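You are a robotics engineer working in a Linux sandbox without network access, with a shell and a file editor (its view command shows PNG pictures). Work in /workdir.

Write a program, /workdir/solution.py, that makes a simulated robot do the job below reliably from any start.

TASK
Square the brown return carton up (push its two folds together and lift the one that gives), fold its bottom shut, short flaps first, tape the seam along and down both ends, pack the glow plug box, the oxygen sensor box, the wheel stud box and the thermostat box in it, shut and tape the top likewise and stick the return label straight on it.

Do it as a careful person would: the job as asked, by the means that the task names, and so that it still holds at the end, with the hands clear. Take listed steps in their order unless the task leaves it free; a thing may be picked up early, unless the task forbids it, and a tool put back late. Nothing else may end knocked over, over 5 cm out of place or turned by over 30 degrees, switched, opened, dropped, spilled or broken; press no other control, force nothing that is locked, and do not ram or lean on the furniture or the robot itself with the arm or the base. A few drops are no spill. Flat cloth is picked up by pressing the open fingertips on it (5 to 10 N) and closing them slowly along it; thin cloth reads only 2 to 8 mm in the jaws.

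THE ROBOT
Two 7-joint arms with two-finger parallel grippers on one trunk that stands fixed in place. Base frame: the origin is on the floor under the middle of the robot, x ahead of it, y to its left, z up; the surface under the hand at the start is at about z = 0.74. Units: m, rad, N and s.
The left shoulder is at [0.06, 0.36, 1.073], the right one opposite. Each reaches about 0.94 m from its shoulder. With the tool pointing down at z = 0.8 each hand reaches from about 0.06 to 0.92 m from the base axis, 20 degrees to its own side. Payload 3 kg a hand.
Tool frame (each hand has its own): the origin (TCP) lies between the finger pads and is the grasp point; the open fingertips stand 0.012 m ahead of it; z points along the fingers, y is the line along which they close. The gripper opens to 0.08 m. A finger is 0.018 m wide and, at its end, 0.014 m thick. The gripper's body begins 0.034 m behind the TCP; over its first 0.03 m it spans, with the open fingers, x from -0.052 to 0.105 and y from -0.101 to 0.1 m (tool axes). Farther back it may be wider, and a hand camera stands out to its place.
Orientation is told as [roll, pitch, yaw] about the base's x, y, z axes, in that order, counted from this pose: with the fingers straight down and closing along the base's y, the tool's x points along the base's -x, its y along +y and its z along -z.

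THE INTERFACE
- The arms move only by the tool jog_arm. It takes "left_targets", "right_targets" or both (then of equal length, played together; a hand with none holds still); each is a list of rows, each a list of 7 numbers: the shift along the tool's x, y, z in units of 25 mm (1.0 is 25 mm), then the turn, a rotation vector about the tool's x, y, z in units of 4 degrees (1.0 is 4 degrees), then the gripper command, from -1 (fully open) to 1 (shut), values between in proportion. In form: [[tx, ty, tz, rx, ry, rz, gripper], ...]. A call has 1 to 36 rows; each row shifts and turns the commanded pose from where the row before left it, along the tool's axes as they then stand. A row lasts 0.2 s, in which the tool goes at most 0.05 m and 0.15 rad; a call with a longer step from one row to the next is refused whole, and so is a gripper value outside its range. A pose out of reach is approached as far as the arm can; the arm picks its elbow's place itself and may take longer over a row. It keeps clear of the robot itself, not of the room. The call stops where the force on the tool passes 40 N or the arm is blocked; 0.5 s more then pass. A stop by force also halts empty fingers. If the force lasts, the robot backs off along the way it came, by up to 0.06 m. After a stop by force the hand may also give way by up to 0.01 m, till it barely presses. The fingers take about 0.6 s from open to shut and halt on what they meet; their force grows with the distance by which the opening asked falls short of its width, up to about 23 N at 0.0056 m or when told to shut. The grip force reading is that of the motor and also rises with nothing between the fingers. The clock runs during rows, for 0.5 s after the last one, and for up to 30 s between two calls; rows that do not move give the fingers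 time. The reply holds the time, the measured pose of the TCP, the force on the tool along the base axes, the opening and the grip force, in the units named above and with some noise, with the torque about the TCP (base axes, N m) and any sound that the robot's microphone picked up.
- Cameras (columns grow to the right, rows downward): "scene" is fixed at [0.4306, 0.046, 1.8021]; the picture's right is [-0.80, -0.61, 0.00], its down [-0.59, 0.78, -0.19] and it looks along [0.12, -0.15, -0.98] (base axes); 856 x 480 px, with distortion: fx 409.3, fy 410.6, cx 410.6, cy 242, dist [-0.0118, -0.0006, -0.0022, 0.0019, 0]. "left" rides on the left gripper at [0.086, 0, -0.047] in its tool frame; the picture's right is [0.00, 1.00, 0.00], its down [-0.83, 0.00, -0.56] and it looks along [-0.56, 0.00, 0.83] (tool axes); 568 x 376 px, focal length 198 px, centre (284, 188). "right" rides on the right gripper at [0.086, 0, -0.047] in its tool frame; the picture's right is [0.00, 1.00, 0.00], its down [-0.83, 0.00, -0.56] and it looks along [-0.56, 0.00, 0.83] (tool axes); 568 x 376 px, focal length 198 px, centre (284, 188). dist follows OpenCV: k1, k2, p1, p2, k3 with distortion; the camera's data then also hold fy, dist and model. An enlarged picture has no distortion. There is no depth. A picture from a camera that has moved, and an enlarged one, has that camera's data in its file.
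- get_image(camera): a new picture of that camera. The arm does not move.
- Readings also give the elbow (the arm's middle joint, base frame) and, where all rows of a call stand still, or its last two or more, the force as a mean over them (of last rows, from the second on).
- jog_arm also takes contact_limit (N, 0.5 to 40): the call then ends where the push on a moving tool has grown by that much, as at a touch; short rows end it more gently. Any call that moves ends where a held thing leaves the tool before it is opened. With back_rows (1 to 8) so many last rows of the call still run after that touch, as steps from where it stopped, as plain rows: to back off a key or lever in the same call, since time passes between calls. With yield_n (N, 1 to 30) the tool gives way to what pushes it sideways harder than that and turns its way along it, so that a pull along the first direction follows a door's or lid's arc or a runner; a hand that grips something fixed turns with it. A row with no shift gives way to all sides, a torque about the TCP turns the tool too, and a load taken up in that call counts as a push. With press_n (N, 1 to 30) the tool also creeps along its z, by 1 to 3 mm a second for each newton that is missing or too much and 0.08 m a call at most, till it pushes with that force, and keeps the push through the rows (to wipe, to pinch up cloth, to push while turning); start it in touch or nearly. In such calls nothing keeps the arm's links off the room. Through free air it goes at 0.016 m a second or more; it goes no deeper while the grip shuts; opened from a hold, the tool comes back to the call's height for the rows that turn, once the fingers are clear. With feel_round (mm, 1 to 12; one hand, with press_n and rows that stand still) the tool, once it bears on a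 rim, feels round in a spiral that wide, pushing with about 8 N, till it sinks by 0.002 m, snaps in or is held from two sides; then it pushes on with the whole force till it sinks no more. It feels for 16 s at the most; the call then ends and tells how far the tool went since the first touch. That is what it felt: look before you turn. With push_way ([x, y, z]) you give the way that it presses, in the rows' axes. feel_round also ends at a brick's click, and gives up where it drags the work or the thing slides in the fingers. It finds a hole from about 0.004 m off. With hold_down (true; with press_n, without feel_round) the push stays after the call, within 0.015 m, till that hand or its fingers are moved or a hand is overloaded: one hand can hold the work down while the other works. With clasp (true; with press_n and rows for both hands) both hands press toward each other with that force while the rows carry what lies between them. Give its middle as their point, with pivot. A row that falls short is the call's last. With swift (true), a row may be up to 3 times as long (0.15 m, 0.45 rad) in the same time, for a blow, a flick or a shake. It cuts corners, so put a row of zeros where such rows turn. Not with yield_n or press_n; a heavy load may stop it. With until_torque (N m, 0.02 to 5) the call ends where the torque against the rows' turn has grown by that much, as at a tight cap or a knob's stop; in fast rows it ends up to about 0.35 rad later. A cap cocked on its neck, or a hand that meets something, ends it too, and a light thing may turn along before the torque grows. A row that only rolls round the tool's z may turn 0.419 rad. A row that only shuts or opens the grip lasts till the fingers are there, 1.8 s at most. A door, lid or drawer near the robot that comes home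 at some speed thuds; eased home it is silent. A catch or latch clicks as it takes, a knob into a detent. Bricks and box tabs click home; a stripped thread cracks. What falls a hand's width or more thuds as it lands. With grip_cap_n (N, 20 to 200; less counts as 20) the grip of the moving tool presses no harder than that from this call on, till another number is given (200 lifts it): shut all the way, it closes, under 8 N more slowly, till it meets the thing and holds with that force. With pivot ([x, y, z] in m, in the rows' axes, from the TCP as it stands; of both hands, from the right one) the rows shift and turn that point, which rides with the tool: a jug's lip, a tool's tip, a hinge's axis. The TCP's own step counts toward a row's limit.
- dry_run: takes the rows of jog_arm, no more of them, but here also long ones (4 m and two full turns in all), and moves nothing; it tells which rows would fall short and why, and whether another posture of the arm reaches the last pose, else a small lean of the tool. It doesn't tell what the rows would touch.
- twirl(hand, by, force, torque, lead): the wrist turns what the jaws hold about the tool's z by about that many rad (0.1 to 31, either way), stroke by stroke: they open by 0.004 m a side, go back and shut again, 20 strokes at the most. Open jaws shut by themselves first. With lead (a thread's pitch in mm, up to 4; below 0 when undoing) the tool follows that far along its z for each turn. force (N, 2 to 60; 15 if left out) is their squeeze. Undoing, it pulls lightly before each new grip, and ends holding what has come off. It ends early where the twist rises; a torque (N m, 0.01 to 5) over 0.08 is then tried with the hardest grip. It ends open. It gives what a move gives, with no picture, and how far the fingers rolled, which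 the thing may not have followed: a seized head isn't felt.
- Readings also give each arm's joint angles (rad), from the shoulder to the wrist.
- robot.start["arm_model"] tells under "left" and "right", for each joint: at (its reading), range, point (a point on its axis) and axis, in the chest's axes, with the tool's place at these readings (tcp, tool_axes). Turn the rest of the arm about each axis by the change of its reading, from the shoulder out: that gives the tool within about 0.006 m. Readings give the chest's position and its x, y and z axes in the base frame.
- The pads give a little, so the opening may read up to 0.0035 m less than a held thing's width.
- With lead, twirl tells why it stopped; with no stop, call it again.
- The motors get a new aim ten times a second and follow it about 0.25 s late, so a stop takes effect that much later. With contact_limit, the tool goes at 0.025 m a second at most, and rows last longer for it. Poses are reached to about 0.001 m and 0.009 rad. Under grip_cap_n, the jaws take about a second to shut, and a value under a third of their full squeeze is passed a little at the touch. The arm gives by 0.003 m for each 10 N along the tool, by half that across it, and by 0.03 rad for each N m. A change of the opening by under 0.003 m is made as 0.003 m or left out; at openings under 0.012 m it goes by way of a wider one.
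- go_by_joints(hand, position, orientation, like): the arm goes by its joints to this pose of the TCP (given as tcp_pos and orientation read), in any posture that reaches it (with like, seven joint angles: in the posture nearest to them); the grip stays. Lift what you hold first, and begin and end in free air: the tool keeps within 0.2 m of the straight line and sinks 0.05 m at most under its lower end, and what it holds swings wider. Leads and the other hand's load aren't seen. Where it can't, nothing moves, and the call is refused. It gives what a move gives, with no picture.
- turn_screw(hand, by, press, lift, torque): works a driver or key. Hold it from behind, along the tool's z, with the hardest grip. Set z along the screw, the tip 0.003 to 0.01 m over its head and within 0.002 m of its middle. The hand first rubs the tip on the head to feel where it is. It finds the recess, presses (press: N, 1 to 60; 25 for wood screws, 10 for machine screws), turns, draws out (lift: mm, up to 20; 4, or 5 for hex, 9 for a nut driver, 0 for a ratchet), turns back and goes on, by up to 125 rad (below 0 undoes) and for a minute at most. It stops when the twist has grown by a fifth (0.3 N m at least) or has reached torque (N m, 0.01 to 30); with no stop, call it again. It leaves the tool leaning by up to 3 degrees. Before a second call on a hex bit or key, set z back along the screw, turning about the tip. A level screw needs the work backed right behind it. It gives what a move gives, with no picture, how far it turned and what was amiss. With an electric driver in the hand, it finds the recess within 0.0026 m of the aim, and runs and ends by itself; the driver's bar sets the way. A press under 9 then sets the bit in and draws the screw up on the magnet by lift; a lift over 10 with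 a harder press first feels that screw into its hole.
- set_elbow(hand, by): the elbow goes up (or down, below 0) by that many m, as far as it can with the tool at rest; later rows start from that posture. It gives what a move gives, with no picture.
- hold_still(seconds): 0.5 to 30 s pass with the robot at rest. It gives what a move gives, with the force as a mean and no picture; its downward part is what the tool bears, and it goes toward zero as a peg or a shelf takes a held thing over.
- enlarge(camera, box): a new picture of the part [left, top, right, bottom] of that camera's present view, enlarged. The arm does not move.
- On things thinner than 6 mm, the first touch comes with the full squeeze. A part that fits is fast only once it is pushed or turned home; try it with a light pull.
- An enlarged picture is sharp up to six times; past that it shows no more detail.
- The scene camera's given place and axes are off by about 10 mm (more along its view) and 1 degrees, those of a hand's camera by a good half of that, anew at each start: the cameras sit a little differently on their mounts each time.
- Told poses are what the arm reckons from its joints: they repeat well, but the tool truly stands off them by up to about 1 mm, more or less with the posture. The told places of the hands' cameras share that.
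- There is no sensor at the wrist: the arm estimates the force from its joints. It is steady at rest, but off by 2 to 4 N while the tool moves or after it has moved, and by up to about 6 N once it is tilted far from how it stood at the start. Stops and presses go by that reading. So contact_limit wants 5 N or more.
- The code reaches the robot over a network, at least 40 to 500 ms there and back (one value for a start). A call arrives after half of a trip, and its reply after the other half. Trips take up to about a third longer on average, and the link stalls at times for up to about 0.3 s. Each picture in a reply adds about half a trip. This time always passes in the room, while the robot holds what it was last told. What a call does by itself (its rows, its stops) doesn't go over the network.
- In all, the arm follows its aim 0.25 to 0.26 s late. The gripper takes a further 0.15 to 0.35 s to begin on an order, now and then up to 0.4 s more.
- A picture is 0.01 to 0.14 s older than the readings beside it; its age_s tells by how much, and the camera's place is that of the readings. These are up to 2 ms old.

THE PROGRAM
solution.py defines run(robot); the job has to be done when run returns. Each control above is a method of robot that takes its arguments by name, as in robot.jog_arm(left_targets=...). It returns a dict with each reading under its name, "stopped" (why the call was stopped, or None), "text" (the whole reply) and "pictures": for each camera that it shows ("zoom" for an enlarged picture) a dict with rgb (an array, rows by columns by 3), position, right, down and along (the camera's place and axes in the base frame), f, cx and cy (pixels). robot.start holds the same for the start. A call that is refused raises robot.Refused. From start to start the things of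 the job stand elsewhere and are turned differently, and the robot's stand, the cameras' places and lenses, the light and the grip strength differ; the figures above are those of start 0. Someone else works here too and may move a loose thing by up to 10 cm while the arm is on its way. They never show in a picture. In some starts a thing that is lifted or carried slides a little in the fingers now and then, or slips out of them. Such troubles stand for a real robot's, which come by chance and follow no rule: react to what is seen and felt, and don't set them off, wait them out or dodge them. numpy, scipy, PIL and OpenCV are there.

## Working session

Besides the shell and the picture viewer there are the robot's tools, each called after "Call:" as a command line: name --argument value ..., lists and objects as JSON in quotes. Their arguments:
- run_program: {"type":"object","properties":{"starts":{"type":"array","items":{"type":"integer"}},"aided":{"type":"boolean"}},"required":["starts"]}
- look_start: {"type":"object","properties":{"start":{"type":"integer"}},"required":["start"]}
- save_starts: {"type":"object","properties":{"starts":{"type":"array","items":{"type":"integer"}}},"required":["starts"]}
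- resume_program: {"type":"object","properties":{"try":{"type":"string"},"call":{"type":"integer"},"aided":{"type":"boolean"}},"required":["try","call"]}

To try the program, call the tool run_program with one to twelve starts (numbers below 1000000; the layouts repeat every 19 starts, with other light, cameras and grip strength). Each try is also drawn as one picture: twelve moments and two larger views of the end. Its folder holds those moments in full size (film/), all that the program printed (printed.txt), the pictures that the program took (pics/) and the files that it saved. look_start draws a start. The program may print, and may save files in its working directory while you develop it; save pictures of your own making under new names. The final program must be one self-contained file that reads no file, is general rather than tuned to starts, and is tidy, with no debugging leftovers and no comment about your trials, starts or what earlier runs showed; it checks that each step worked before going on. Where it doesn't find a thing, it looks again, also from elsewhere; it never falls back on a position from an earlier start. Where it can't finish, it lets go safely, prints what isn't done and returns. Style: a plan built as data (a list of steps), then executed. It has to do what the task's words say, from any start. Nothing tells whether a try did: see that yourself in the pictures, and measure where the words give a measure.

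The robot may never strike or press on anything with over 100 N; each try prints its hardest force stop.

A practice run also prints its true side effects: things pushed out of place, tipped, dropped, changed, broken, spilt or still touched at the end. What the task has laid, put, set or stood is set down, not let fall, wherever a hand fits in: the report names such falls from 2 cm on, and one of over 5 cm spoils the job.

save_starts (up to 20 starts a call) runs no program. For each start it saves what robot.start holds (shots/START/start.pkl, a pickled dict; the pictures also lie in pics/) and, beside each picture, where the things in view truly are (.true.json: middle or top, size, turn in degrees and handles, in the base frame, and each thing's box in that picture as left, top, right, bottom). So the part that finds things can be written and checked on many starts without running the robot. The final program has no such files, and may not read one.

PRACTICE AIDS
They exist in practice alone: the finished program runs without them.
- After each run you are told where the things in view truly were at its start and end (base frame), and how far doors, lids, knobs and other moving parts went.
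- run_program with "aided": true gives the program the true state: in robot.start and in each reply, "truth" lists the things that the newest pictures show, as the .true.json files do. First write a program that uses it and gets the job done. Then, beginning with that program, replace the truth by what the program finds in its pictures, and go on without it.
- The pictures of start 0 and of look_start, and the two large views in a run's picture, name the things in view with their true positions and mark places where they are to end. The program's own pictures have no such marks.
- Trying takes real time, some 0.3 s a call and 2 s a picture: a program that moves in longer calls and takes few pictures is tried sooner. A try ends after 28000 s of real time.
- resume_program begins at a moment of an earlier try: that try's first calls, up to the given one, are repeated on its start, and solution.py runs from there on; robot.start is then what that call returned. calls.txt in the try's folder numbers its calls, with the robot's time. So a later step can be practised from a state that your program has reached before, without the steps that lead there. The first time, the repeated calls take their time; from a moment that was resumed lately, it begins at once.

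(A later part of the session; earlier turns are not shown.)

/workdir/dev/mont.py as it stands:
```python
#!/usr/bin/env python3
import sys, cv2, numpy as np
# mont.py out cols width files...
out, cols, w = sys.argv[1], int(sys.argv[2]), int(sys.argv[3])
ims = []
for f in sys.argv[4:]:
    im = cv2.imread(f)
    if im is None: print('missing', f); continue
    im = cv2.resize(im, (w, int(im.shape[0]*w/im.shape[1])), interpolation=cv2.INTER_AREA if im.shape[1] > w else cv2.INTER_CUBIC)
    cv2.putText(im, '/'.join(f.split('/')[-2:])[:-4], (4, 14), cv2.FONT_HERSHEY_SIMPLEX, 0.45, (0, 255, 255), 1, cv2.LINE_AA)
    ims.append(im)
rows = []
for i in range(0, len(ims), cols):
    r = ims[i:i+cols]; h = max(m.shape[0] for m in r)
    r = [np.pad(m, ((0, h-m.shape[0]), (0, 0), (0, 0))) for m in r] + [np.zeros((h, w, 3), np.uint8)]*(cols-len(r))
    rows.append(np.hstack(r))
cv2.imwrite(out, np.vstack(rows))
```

Call:
run_program --starts '[41,44,46]' --aided true

```text
start 41: the program ran to its end; ended at 488 s after 320 calls; force stops 0; side effects: none; picture: runs/083_start41/film.png
truly, at the start (base frame, m): brown return carton middle [0.626, -0.242, 0.742], turned -102.0 degrees; glow plug box middle [0.566, 0.254, 0.754], turned -81.0 degrees; brown return carton inside top [0.582, -0.233, 0.828], turned -102.0 degrees; oxygen sensor box middle [0.479, 0.053, 0.762], turned -77.0 degrees; wheel stud box middle [0.653, 0.225, 0.76], turned 23.0 degrees; thermostat box middle [0.46, -0.106, 0.765], turned -2.0 degrees; return label middle [0.638, 0.035, 0.815], turned -74.0 degrees; brown return carton back bottom flap middle [0.498, -0.388, 0.752], turned to 0.0 degrees (shut 90.0, open 0.0); brown return carton back wall middle [0.59, -0.408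, 0.752], turned to 178.0 degrees (shut 90.0, open 0.0); brown return carton front bottom flap middle [0.534, -0.222, 0.742], turned to 0.0 degrees (shut 90.0, open 0.0); brown return carton left bottom flap middle [0.545, -0.189, 0.749], turned to 0.0 degrees (shut 90.0, open 0.0); brown return carton back top flap middle [0.681, -0.428, 0.752], turned to 0.0 degrees (shut 90.0, open 0.0); label feeder middle [0.663, 0.042, 0.777], turned -74.0 degrees; brown return carton left wall middle [0.633, -0.208, 0.749], turned to 2.0 degrees (shut 90.0, open 0.0); brown return carton front top flap middle [0.717, -0.262, 0.742], turned to 0.0 degrees (shut 90.0, open 0.0); brown return carton left top flap middle [0.721, -0.227, 0.749], turned to 0.0 degrees (shut 90.0, open 0.0)
truly, at the end (base frame, m): brown return carton middle [0.469, -0.219, 0.876], turned -79.0 degrees; glow plug box middle [0.566, 0.254, 0.754], turned -81.0 degrees; brown return carton inside top [0.554, -0.204, 0.921], turned -79.0 degrees; oxygen sensor box middle [0.481, 0.239, 0.762], turned -77.0 degrees; wheel stud box middle [0.653, 0.225, 0.76], turned 23.0 degrees; thermostat box middle [0.78, 0.141, 0.765], turned -2.0 degrees; return label middle [0.512, -0.197, 0.929], turned -167.0 degrees; brown return carton right bottom flap middle [0.571, -0.284, 0.923], turned to 90.2 degrees (shut 90.0, open 0.0); brown return carton right wall middle [0.577, -0.326, 0.876], turned to 87.9 degrees (shut 90.0, open 0.0); brown return carton front bottom flap middle [0.511, -0.212, 0.927], turned to 90.2 degrees (shut 90.0, open 0.0)
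truly, parts that move: brown return carton back bottom flap turns from 90 (shut) to 0 (open) degrees: 0 at the start, 0 to 90.3 on the way, 90.2 at the end; brown return carton back wall turns from 90 (shut) to 0 (open) degrees: 178 at the start, 45.6 to 178 on the way, 92.1 at the end; brown return carton front bottom flap turns from 90 (shut) to 0 (open) degrees: 0 at the start, 0 to 90.3 on the way, 90.2 at the end; brown return carton left bottom flap turns from 90 (shut) to 0 (open) degrees: 0 at the start, -0.7 to 144.8 on the way, 90 at the end; brown return carton back top flap turns from 90 (shut) to 0 (open) degrees: 0 at the start, 0 to 2.2 on the way, 0.6 at the end; brown return carton left wall turns from 90 (shut) to 0 (open) degrees: 2 at the start, 2 to 134.4 on the way, 87.9 at the end; brown return carton front top flap turns from 90 (shut) to 0 (open) degrees: 0 at the start, -0.8 to 0.6 on the way, -0.4 at the end; brown return carton left top flap turns from 90 (shut) to 0 (open) degrees: 0 at the start, 0 to 0 on the way, 0 at the end

start 44: the program ran to its end; ended at 582 s after 300 calls; force stops 0; side effects: none; picture: runs/083_start44/film.png
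truly, at the start (base frame, m): brown return carton middle [0.404, -0.193, 0.742], turned -86.0 degrees; glow plug box middle [0.305, 0.076, 0.754], turned 74.0 degrees; brown return carton inside top [0.36, -0.196, 0.828], turned -86.0 degrees; oxygen sensor box middle [0.425, 0.05, 0.762], turned -93.0 degrees; wheel stud box middle [0.359, 0.182, 0.76], turned -179.0 degrees; thermostat box middle [0.408, 0.255, 0.765], turned 1.0 degrees; return label middle [0.555, 0.095, 0.815], turned -90.0 degrees; label feeder middle [0.581, 0.095, 0.777], turned -90.0 degrees; brown return carton back top flap middle [0.508, -0.357, 0.752], turned to 0.0 degrees (shut 90.0, open 0.0); brown return carton back wall middle [0.415, -0.363, 0.752], turned to 178.0 degrees (shut 90.0, open 0.0); brown return carton back bottom flap middle [0.321, -0.368, 0.752], turned to 0.0 degrees (shut 90.0, open 0.0); brown return carton front top flap middle [0.498, -0.187, 0.742], turned to 0.0 degrees (shut 90.0, open 0.0); brown return carton left top flap middle [0.492, -0.152, 0.749], turned to 0.0 degrees (shut 90.0, open 0.0); brown return carton left wall middle [0.402, -0.158, 0.749], turned to 2.0 degrees (shut 90.0, open 0.0); red tape gun middle [0.464, -0.588, 0.769], turned 5.0 degrees; brown return carton front bottom flap middle [0.311, -0.199, 0.742], turned to 0.0 degrees (shut 90.0, open 0.0)
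truly, at the end (base frame, m): brown return carton middle [0.402, -0.264, 0.876], turned -82.0 degrees; glow plug box middle [0.305, 0.076, 0.754], turned 74.0 degrees; brown return carton inside top [0.488, -0.252, 0.921], turned -82.0 degrees; oxygen sensor box middle [0.511, 0.241, 0.762], turned -93.0 degrees; wheel stud box middle [0.359, 0.182, 0.76], turned -179.0 degrees; thermostat box middle [0.408, 0.255, 0.765], turned 1.0 degrees; return label middle [0.442, -0.243, 0.929], turned -171.0 degrees; brown return carton right bottom flap middle [0.5, -0.332, 0.923], turned to 90.0 degrees (shut 90.0, open 0.0); brown return carton right wall middle [0.505, -0.375, 0.876], turned to 88.5 degrees (shut 90.0, open 0.0); brown return carton front bottom flap middle [0.445, -0.258, 0.927], turned to 90.2 degrees (shut 90.0, open 0.0); red tape gun middle [0.466, -0.589, 0.769], turned 6.0 degrees; brown return carton right top flap middle [0.504, -0.375, 0.787], turned to 0.0 degrees (shut 90.0, open 0.0); brown return carton back bottom flap middle [0.532, -0.25, 0.927], turned to 90.2 degrees (shut 90.0, open 0.0); brown return carton front top flap middle [0.402, -0.264, 0.783], turned to -0.1 degrees (shut 90.0, open 0.0); brown return carton left bottom flap middle [0.477, -0.176, 0.923], turned to 90.0 degrees (shut 90.0, open 0.0); brown return carton back wall middle [0.575, -0.245, 0.876], turned to 91.5 degrees (shut 90.0, open 0.0)
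truly, parts that move: brown return carton back top flap turns from 90 (shut) to 0 (open) degrees: 0 at the start, 0 to 2.4 on the way, 1.2 at the end; brown return carton back wall turns from 90 (shut) to 0 (open) degrees: 178 at the start, 47.7 to 178 on the way, 91.5 at the end; brown return carton back bottom flap turns from 90 (shut) to 0 (open) degrees: 0 at the start, 0 to 90.3 on the way, 90.2 at the end; brown return carton front top flap turns from 90 (shut) to 0 (open) degrees: 0 at the start, -0.3 to 1.3 on the way, -0.1 at the end; brown return carton left top flap turns from 90 (shut) to 0 (open) degrees: 0 at the start, 0 to 0 on the way, 0 at the end; brown return carton left wall turns from 90 (shut) to 0 (open) degrees: 2 at the start, 2 to 132.3 on the way, 88.5 at the end; brown return carton front bottom flap turns from 90 (shut) to 0 (open) degrees: 0 at the start, 0 to 90.3 on the way, 90.2 at the end; brown return carton left bottom flap turns from 90 (shut) to 0 (open) degrees: 0 at the start, -1 to 144.1 on the way, 90 at the end

start 46: the program ran to its end; ended at 834 s after 473 calls; force stops 0; side effects: none; picture: runs/083_start46/film.png
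truly, at the start (base frame, m): brown return carton middle [0.742, -0.166, 0.742], turned -93.0 degrees; glow plug box middle [0.603, 0.112, 0.754], turned -115.0 degrees; brown return carton inside top [0.698, -0.164, 0.828], turned -93.0 degrees; oxygen sensor box middle [0.635, 0.235, 0.762], turned -16.0 degrees; wheel stud box middle [0.738, 0.109, 0.76], turned 43.0 degrees; thermostat box middle [0.726, 0.011, 0.765], turned -116.0 degrees; return label middle [0.874, 0.045, 0.815], turned -105.0 degrees; brown return carton back bottom flap middle [0.64, -0.331, 0.752], turned to 0.0 degrees (shut 90.0, open 0.0); brown return carton front bottom flap middle [0.649, -0.161, 0.742], turned to 0.0 degrees (shut 90.0, open 0.0); brown return carton left bottom flap middle [0.654, -0.126, 0.749], turned to 0.0 degrees (shut 90.0, open 0.0); brown return carton back wall middle [0.734, -0.336, 0.752], turned to 178.0 degrees (shut 90.0, open 0.0)
truly, at the end (base frame, m): brown return carton middle [0.565, -0.153, 0.876], turned -80.0 degrees; glow plug box middle [0.768, 0.262, 0.754], turned -116.0 degrees; brown return carton inside top [0.65, -0.138, 0.921], turned -80.0 degrees; oxygen sensor box middle [0.635, 0.235, 0.762], turned -16.0 degrees; wheel stud box middle [0.73, 0.14, 0.76], turned 43.0 degrees; thermostat box middle [0.687, 0.321, 0.765], turned -116.0 degrees; return label middle [0.874, 0.045, 0.815], turned -105.0 degrees
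truly, parts that move: brown return carton back bottom flap turns from 90 (shut) to 0 (open) degrees: 0 at the start, 0 to 90.3 on the way, 90.2 at the end; brown return carton front bottom flap turns from 90 (shut) to 0 (open) degrees: 0 at the start, 0 to 90.3 on the way, 90.3 at the end; brown return carton left bottom flap turns from 90 (shut) to 0 (open) degrees: 0 at the start, -0.8 to 144.6 on the way, 90 at the end; brown return carton back wall turns from 90 (shut) to 0 (open) degrees: 178 at the start, 45.9 to 178 on the way, 91.4 at the end; brown return carton left wall turns from 90 (shut) to 0 (open) degrees: 2 at the start, 2 to 134.1 on the way, 88.6 at the end; brown return carton left top flap turns from 90 (shut) to 0 (open) degrees: 0 at the start, 0 to 0 on the way, 0 at the end; brown return carton back top flap turns from 90 (shut) to 0 (open) degrees: 0 at the start, 0 to 2.3 on the way, 0.6 at the end; brown return carton front top flap turns from 90 (shut) to 0 (open) degrees: 0 at the start, -0.1 to 1 on the way, 0.6 at the end
square the carton up: a move was cut short: stopped in row 3 (left hand): the force on the tool changed by as much as was asked; the commanded pose now lies on the row's line, as far along as the tool got
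tape the bottom: a move was cut short: right hand out of reach, approached as far as the arm can: row 2 (row 2: the arm would meet the other arm; short by 0.006 m and 0.0 rad)
tape the bottom: a move was cut short: right hand out of reach, approached as far as the arm can: row 1 (row 1: the arm would meet the other arm; short by 0.006 m and 0.0 rad)
tape the bottom: a move was cut short: right hand out of reach, approached as far as the arm can: row 1 (row 1: the arm would meet the other arm; short by 0.004 m and 0.0 rad)
tape the bottom: a move was cut short: right hand out of reach, approached as far as the arm can: row 6 (row 6: the arm would meet the other arm; short by 0.005 m and 0.0 rad)
```

```bash
cd /workdir && dev/LL 19 41 | cut -c1-130; dev/LL 200 46 | sed -n 8,14p | cut -c1-170;  dev/LL 200 46 | grep -A12 "== 7" | head -14| cut -c1-150; grep hold runs/083_start46/log.txt | sed 's/|.*@@//' | head -3; cd runs/083_start41; /workdir/dev/mont.py /workdir/view/a.png 3 400 l1.png l2.png l3.png l4.png l5.png l6.png l7.png l8.png $(ls ../083_start46/trouble*.png | sort -V | sed -n 2p)
```

```text
##### 083_start41
#261 t=416 label | l e=[-2,-1,5] F=[-3,2,12] g=1.7/30
#265   S l1 return=[97,214,184]/-74/51
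#269   S l2 return=[-39,-8,264]/-168/51
@ 269 t=426.0
#271   S l3 return=[-39,-10,230]/-168/48
#273   S l4 return=[-38,8,205]/-168/10
#280 t=441 dab 8.0 | l e=[-2,0,1] F=[2,-1,-1] g=0.3 | r e=[0,0,3] F=[-2,0,8] g=0.0
#281   S l5 return=[-39,9,205]/-168/12
#283   S l6 return=[-39,9,205]/-167/11
#284 t=446 off | l e=[-1,0,1] F=[1,-1,-1] g=14.5/0 | r e=[1,0,3] F=[-1,-1,8] g=0.0
#285   S l7 return=[-39,14,190]/-167/4
#292 t=457 dab 7.5 | l e=[-1,0,1] F=[0,1,1] g=80.0 | r e=[1,0,2] F=[0,-1,7] g=0.0
#297 t=462 dab 8.1 | l e=[-1,0,1] F=[0,1,0] g=80.0 | r e=[1,0,3] F=[-1,0,8] g=0.0
#302 t=467 dab 7.6 | l e=[-1,0,1] F=[0,1,1] g=80.0 | r e=[1,0,2] F=[0,0,8] g=0.0
#307 t=472 dab 7.6 | l e=[-1,0,1] F=[0,2,1] g=80.0 | r e=[1,0,2] F=[-1,-1,9] g=0.0
#311 t=478 dab 6.9 | l e=[-1,0,1] F=[1,2,1] g=80.0 | r e=[1,1,1] F=[-1,0,8] g=0.0
#316 t=483 dab 7.5 | l e=[-1,0,1] F=[1,2,1] g=80.0 | r e=[1,1,2] F=[-2,0,9] g=0.0
#320   S l8 return=[-39,14,189]/-167/0
END 320 t=487
station [ 0.645 -0.15 ] goal [0.01 0.04] 1 lying [0.03 0.  ] 6
== 3 square the carton up @ 39 t=24.2
#44   MOVED glow plug box [  4 -50   0] -1
#45   !jog_arm stopped in row 3 (left hand): F changed by as much as was asked
TROUBLE a move was cut short: stopped in row 3 (left hand): the force on the tool changed by as much as was asked; the commanded pose now lies on the row's line, as far a
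#47   S trouble45 glow=[607,62,754]/-116/0 thermostat=[726,11,765]/-116/0 wheel=[738,109,760]/43/0
   astray {'left': array([ 4., -1.,  3.])}
== 7 tape the bottom @ 193 t=347.2
#203 t=361 grip | r e=[-1,-3,-1] F=[-3,0,-1] g=22.1/29
#223 t=397 hold | l e=[2,0,14] F=[-1,1,20] g=78.8
  wall d=2.5 F=5.4 True
  seam z=1.2 F=9.9 True  seam z=1.5 F=8.9 True#241   !jog_arm right hand out of reach, approached as far as the arm can: row 2 (row 2: the arm would m
TROUBLE a move was cut short: right hand out of reach, approached as far as the arm can: row 2 (row 2: the arm would meet the other arm; short by 0.00
#243   S trouble241 bbf=90 carton=[-86,2,136]/-81/90 fbf=90 lbf=90 lw=89 rbf=90 red=[0,-66,349]/-77/91
   astray {'left': array([ 0., -1., -8.])}
   astray {'right': array([ 0.,  1., -5.])}
#255 t=452 set down | r e=[-1,0,0] F=[-1,-1,-2] g=22.1/29
#264   bottom folded: [4. 7.] 4 fit 0.962 skew -2 [90. 91. 53. 60.] err [-0. -3.] 0.5 | bbf=90 fbf=90 lbf=90 lw=89 rbf=90
#274 t=484 grip | r e=[0,-1,0] F=[-1,1,-1] g=22.1/29
#292 t=517 hold | l e=[1,-1,8] F=[2,-1,11] g=79.8
#223 t=397 hold  [0.6, 0.6, 0.0, 1.7, 0.5, 0.6, -1.2]
#292 t=517 hold  [0.8, 0.6, -0.2, 1.7, 0.7, 0.7, -1.3]
#361 t=637 hold  [0.8, 0.6, -0.2, 1.7, 0.6, 0.7, -1.2]
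```

View /workdir/view/a.png

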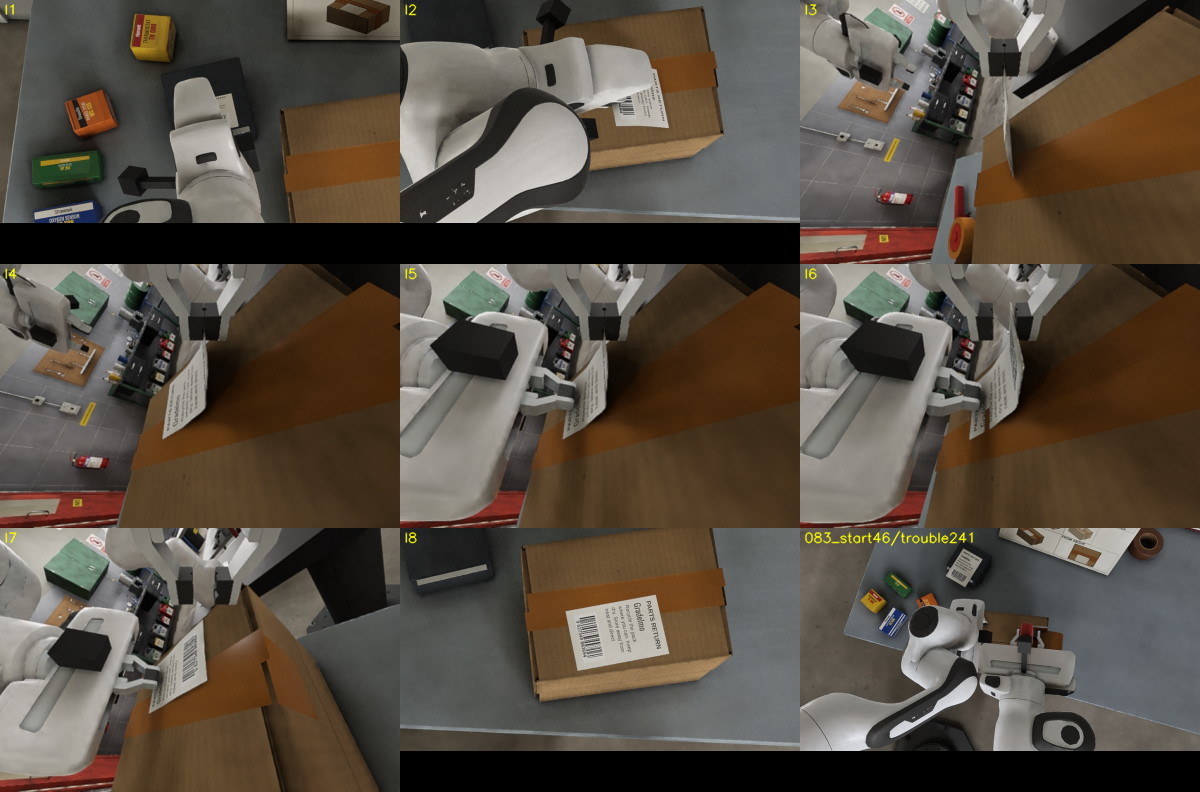

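```bash
cd /workdir && ls -la src && wc -l src/*.py && cat src/B src/R
```

```text
total 144
drwxr-xr-x  3 agent agent  4096 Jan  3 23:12 .
drwxr-xr-x 10 agent agent  4096 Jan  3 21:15 ..
-rwxr-xr-x  1 agent agent   188 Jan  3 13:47 B
-rwxr-xr-x  1 agent agent   377 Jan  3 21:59 R
-rw-r--r--  1 agent agent 12025 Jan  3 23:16 a_core.py
-rw-r--r--  1 agent agent  8968 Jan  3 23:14 b_1poses.py
-rw-r--r--  1 agent agent  2136 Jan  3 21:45 b_2room.py
-rw-r--r--  1 agent agent  7505 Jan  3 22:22 b_3sight.py
-rw-r--r--  1 agent agent  9296 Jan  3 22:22 b_4finders.py
-rw-r--r--  1 agent agent  6926 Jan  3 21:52 c_1survey.py
-rw-r--r--  1 agent agent  8371 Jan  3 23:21 c_2layout.py
-rw-r--r--  1 agent agent 10774 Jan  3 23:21 c_3carton.py
-rw-r--r--  1 agent agent 11250 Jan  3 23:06 c_4things.py
-rw-r--r--  1 agent agent  3231 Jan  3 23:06 c_9plan.py
drwxr-xr-x  2 agent agent  4096 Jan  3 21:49 old
-rw-r--r--  1 agent agent    28 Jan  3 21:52 t0.py
-rw-r--r--  1 agent agent   119 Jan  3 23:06 t1.py
-rw-r--r--  1 agent agent  2043 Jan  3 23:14 t2.py
-rw-r--r--  1 agent agent  1818 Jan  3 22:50 tr.py
-rw-r--r--  1 agent agent  8522 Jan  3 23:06 z_dev.py
  283 src/a_core.py
  162 src/b_1poses.py
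   48 src/b_2room.py
  137 src/b_3sight.py
  169 src/b_4finders.py
  164 src/c_1survey.py
  164 src/c_2layout.py
  231 src/c_3carton.py
  252 src/c_4things.py
   77 src/c_9plan.py
    1 src/t0.py
    3 src/t1.py
   32 src/t2.py
    4 src/tr.py
   99 src/z_dev.py
 1826 total
#!/bin/bash
# build: B [dev script ...]
cd /workdir/src; cat a_core.py b_*.py c_*.py z_dev.py "$@" > ../solution.py; python3 -c "import ast;ast.parse(open('/workdir/solution.py').read())"
#!/usr/bin/env python3
# R run call 'script body' : build a resume program
import sys,pickle,os,glob
run,call,body=sys.argv[1:4]
st=pickle.load(open(f'/workdir/runs/{run}/job{call}.pkl','rb'))
open('/workdir/src/tr.py','w').write(f'STATE = {st!r}\ndef script(job):\n    A = arms = job.arms\n'+''.join('    '+l+'\n' for l in body.split('\n')))
os.system('/workdir/src/B tr.py')
```

```bash
cd /workdir/src && cat a_core.py
```

```text
from collections import namedtuple

import cv2
import numpy as np
from scipy.optimize import least_squares, minimize
from scipy.spatial.transform import Rotation

# ---------------------------------------------------------------- geometry

D = np.pi / 180
TABLE = 0.74
EX, EY, UP = np.eye(3)
DOWN = np.diag([-1.0, 1.0, -1.0])
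SIDE = {'left': 1, 'right': -1}
TIP = 0.012
OPEN = 0.08


class Trouble(Exception):
    """A step could not be done."""


def turn(vector):
    return Rotation.from_rotvec(vector).as_matrix()


def rotvec(matrix):
    return Rotation.from_matrix(matrix).as_rotvec()


def axes(z, y):
    """The tool axes with the fingers along z, closing as nearly along y as they can."""
    z = np.array(z, float) / np.linalg.norm(z)
    y = y - z * (y @ z)
    y = y / np.linalg.norm(y)
    return np.column_stack([np.cross(y, z), y, z])


def upright(yaw=0.0, pitch=0.0):
    """A hand that points down, turned by yaw; a positive pitch raises its camera. In degrees."""
    return turn(UP * yaw * D) @ turn(EY * pitch * D) @ DOWN


def wrap(angle, period=360.0):
    return (angle + period / 2) % period - period / 2


class Pose:
    """A place and axes of the TCP, with the opening that is wanted there (None keeps it)."""

    def __init__(self, p, R, gap=None):
        self.p, self.R, self.gap = np.array(p, float), R, gap

    def moved(self, by):
        return Pose(self.p + by, self.R, self.gap)

    def raised(self, by):
        return self.moved(UP * by)

    def at_height(self, z):
        return self.raised(TABLE + z - self.p[2])

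    def opened(self, gap):
        return Pose(self.p, self.R, gap)


class Frame:
    """A spot on the table with a heading in degrees; z counts from the table top."""

    def __init__(self, xy, yaw):
        self.o, self.yaw, self.R = np.array([xy[0], xy[1], TABLE]), yaw, turn(UP * yaw * D)

    def at(self, x, y, z=0.0):
        return self.o + self.R @ [x, y, z]

    def place(self, points):
        return points @ self.R.T + self.o

    def local(self, points):
        return (points - self.o) @ self.R

    def shifted(self, x, y, yaw=0.0):
        return Frame(self.at(x, y), self.yaw + yaw)

    def toward(self, other, share):
        return Frame(self.o + (other.o - self.o) * share, self.yaw + wrap(other.yaw - self.yaw) * share)

    def pose(self, p, R, gap=None):
        return Pose(self.at(*p), self.R @ R, gap)

    def tips(self, p, R, gap=None):
        """The pose that has the middle of the fingertips at p."""
        return self.pose(np.array(p) - R[:, 2] * TIP, R, gap)


# ---------------------------------------------------------------- the arms

SHOULDER = {hand: np.array([0.06, 0.36 * side, 1.073]) for hand, side in SIDE.items()}
READY = {hand: Pose([0.54, 0.44 * side, 1.08], upright(), OPEN) for hand, side in SIDE.items()}
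PARK = {hand: Pose([0.31, 0.54 * side, 1.09], upright(), OPEN) for hand, side in SIDE.items()}


def bearing(hand, p):
    """The direction of p from the shoulder, in degrees."""
    d = p - SHOULDER[hand]
    return np.arctan2(d[1], d[0]) / D


def lean_and_yaw(hand, pose):
    """A pose's lean off straight down, and its yaw within the turn that the wrist has."""
    lean = np.cross(-UP, pose.R[:, 2])
    lean *= np.arccos(np.clip(-pose.R[2, 2], -1, 1)) / (np.linalg.norm(lean) + 1e-12)
    flat = turn(-lean) @ pose.R @ DOWN
    middle = bearing(hand, pose.p) - 45 * SIDE[hand]
    return lean, middle + wrap(np.arctan2(flat[1, 0], flat[0, 0]) / D - middle)


def wrist_room(hand, pose):
    """About how many degrees the last joint is from its stops at this pose."""
    return 164 - abs(lean_and_yaw(hand, pose)[1] - bearing(hand, pose.p) + 45 * SIDE[hand])


def reach_room(hand, pose):
    """About how far the pose is inside the arm's reach."""
    d = pose.p - pose.R[:, 2] * 0.207 - SHOULDER[hand]
    along = d @ pose.R[:, 2]
    return 0.719 - np.hypot(along, np.sqrt(max(0.0, d @ d - along ** 2)) - 0.088)


def within_reach(hand, pose):
    """The pose, drawn toward the shoulder if the arm would be stretched."""
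    inward = (SHOULDER[hand] - pose.p) * [1, 1, 0]
    return pose.moved(inward / np.linalg.norm(inward) * 1.2 * max(0.0, 0.015 - reach_room(hand, pose)))


class Arms:
    """Moves the hands through poses and keeps track of what they were last told."""

    def __init__(self, robot):
        self.robot, self.model = robot, robot.start['arm_model']
        self.now = robot.hold_still(seconds=0.5)
        self.aim = {hand: self.pose(hand).opened(0.0 if self.now[hand + '_gripper_force'] > 5 else self.gap(hand)) for hand in SIDE}
        self.heard = ''

    def pose(self, hand):
        return Pose(self.now[hand + '_tcp_pos'], Rotation.from_euler('xyz', self.now[hand + '_orientation']).as_matrix() @ DOWN)

    def force(self, hand):
        return np.array(self.now[hand + '_wrist_force'])

    def gap(self, hand):
        return self.now[hand + '_finger_gap']

    def holds(self, hand):
        return self.gap(hand) > 0.0015 and self.now[hand + '_gripper_force'] > 8

    def joints(self, hand):
        return np.array(self.now[hand + '_joint angles'])

    def wait(self, seconds):
        self.now = self.robot.hold_still(seconds=seconds)

    def resync(self, *hands):
        self.aim.update({hand: self.pose(hand).opened(self.aim[hand].gap) for hand in hands or SIDE})

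    def rows(self, ways, step, swing):
        """The rows that take the hands through their ways together, and the aims at the end."""
        rows, aims = {hand: [] for hand in ways}, {hand: self.aim[hand] for hand in ways}
        for goals in zip(*ways.values()):
            legs = {hand: (goal.p - aims[hand].p, rotvec(aims[hand].R.T @ goal.R)) for hand, goal in zip(ways, goals)}
            count = max(1, *(int(np.ceil(max(np.linalg.norm(d) / step, np.linalg.norm(r) / swing))) for d, r in legs.values()))
            for hand, goal in zip(ways, goals):
                (d, r), start = legs[hand], aims[hand]
                gap = start.gap if goal.gap is None else goal.gap
                for k in range(count):
                    shift = (start.R @ turn(r * k / count)).T @ d / count
                    rows[hand].append([*map(float, shift / 0.025), *map(float, r / count / (4 * D)), float(np.clip(1 - gap / 0.04, -1, 1))])
                aims[hand] = goal.opened(gap)
        return rows, aims

    def reaches(self, **ways):
        rows, _ = self.rows(ways, 1.0, 2.0)
        try:
            return 'every row is in reach' in self.robot.dry_run(**{hand + '_targets': r for hand, r in rows.items()})['text']
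        except self.robot.Refused:
            return False

    def move(self, left=None, right=None, step=0.035, swing=0.12, must=True, **options):
        """Goes through the poses; tells whether it got there, or with must raises where it did not."""
        ways = {hand: way if isinstance(way, list) else [way] for hand, way in (('left', left), ('right', right)) if way}
        rows, aims = self.rows(ways, step, swing)
        self.heard = ''
        for first in range(0, len(next(iter(rows.values()))), 36):
            self.now = self.robot.jog_arm(**{hand + '_targets': r[first:first + 36] for hand, r in rows.items()}, **options)
            lines = self.now['text'].split('\n')
            self.heard += ' '.join(line[6:] for line in lines if line.startswith('heard:'))
            why = self.now['stopped'] or next((line for line in lines if 'out of reach' in line), None)
            if why:
                for hand, r in rows.items():
                    self.aim[hand] = self.aim[hand].opened((1 - r[min(first + 35, len(r) - 1)][6]) * 0.04)
                self.resync()
                if must:
                    raise Trouble('a move was cut short: ' + why)
                return False
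        self.aim.update(aims)
        return True

    def arc(self, hand, goal, height):
        """Poses that lead up, over at the height and down to the goal, turning the way the wrist can."""
        start = self.aim[hand]
        top = max(TABLE + height, min(start.p[2], goal.p[2]))
        ends = [within_reach(hand, pose.raised(max(0.0, top - pose.p[2]))) for pose in (start, goal)]
        (lean0, yaw0), (lean1, yaw1) = (lean_and_yaw(hand, pose) for pose in ends)
        way = [ends[0].opened(None)]
        for k in np.linspace(0, 1, 5)[1:]:
            R = turn(lean0 + (lean1 - lean0) * k) @ upright(yaw0 + (yaw1 - yaw0) * k)
            way.append(Pose(ends[0].p + (ends[1].p - ends[0].p) * k, R, goal.gap))
        return way + [goal]

    def swing_to(self, hand, goal, like=None):
        """Goes by the joints, into the given posture or else into one with the elbow up; tells whether there was a way."""
        if like is None:
            side, heading = -SIDE[hand], bearing(hand, goal.p)
            like = [side * heading * D, 0.3, 0.0, 2.0, 0.0, 0.85, side * (heading - lean_and_yaw(hand, goal)[1]) * D]
        angles = Rotation.from_matrix(goal.R @ DOWN).as_euler('xyz')
        try:
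            self.now = self.robot.go_by_joints(hand=hand, position=goal.p.tolist(), orientation=angles.tolist(), like=list(map(float, like)))
        except self.robot.Refused:
            return False
        if self.now['stopped']:
            self.resync()
            raise Trouble('a swing was cut short: ' + self.now['stopped'])
        self.aim[hand] = goal.opened(self.aim[hand].gap)
        return True

    def pose_at(self, hand, angles):
        model, R, t = self.model[hand], np.eye(3), np.zeros(3)
        for axis, point, zero, angle in zip(model['axis'], model['point'], model['at'], angles):
            axis, point = R @ axis, R @ point + t
            Q = turn(axis / np.linalg.norm(axis) * (angle - zero))
            R, t = Q @ R, Q @ (t - point) + point
        _, y, z = np.array(model['tool_axes'])
        return Pose(R @ model['tcp'] + t + self.now['chest position'], R @ axes(z, y))

    def take_posture(self, hand, angles):
        """Goes by the joints to these joint angles, in shorter swings if a long one is refused."""
        if not self.swing_to(hand, self.pose_at(hand, angles), angles):
            if np.abs(self.joints(hand) - angles).max() < 0.3:
                raise Trouble(f'the {hand} arm finds no way into its posture')
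            self.take_posture(hand, (self.joints(hand) + angles) / 2)
            self.take_posture(hand, angles)

    def travel(self, height, left=None, right=None, step=0.045):
        """Takes one hand or both to their goals, crossing at no less than the height."""
        ways = {hand: self.arc(hand, goal, height) for hand, goal in (('left', left), ('right', right)) if goal}
        if self.reaches(**ways):
            self.move(**ways, step=step, swing=0.14)
        elif left and right:
            self.travel(height, left=left, step=step)
            self.travel(height, right=right, step=step)
        else:
            (hand, way), = ways.items()
            log('   by joints', hand)
            self.move(**{hand: way[0].raised(0.05)}, step=step, must=False)
            if not self.swing_to(hand, way[-2].raised(0.05)):
                raise Trouble(f'the {hand} hand finds no way to its goal')
            self.move(**{hand: way[-2:]}, step=step)
        astray = {hand: way[-1] for hand, way in ways.items() if np.linalg.norm(self.pose(hand).p - way[-1].p) > 0.005}
        if astray:
            log('   astray', {h: np.round((self.pose(h).p - p.p) * 1000) for h, p in astray.items()})
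            self.resync(*astray)
            self.move(**astray, step=0.01)

    def raise_elbow(self, hand):
        self.now = self.robot.set_elbow(hand=hand, by=0.3)

    def straighten(self, *hands, gap=OPEN):
        """Brings the arms to where they wait, in their plain posture with the elbow up."""
        self.travel(0.33, **{hand: READY[hand].opened(gap) for hand in hands})
        for hand in hands:
            if np.abs(self.joints(hand)[[2, 4]]).max() > 0.6:
                self.raise_elbow(hand)
                self.swing_to(hand, READY[hand])
```

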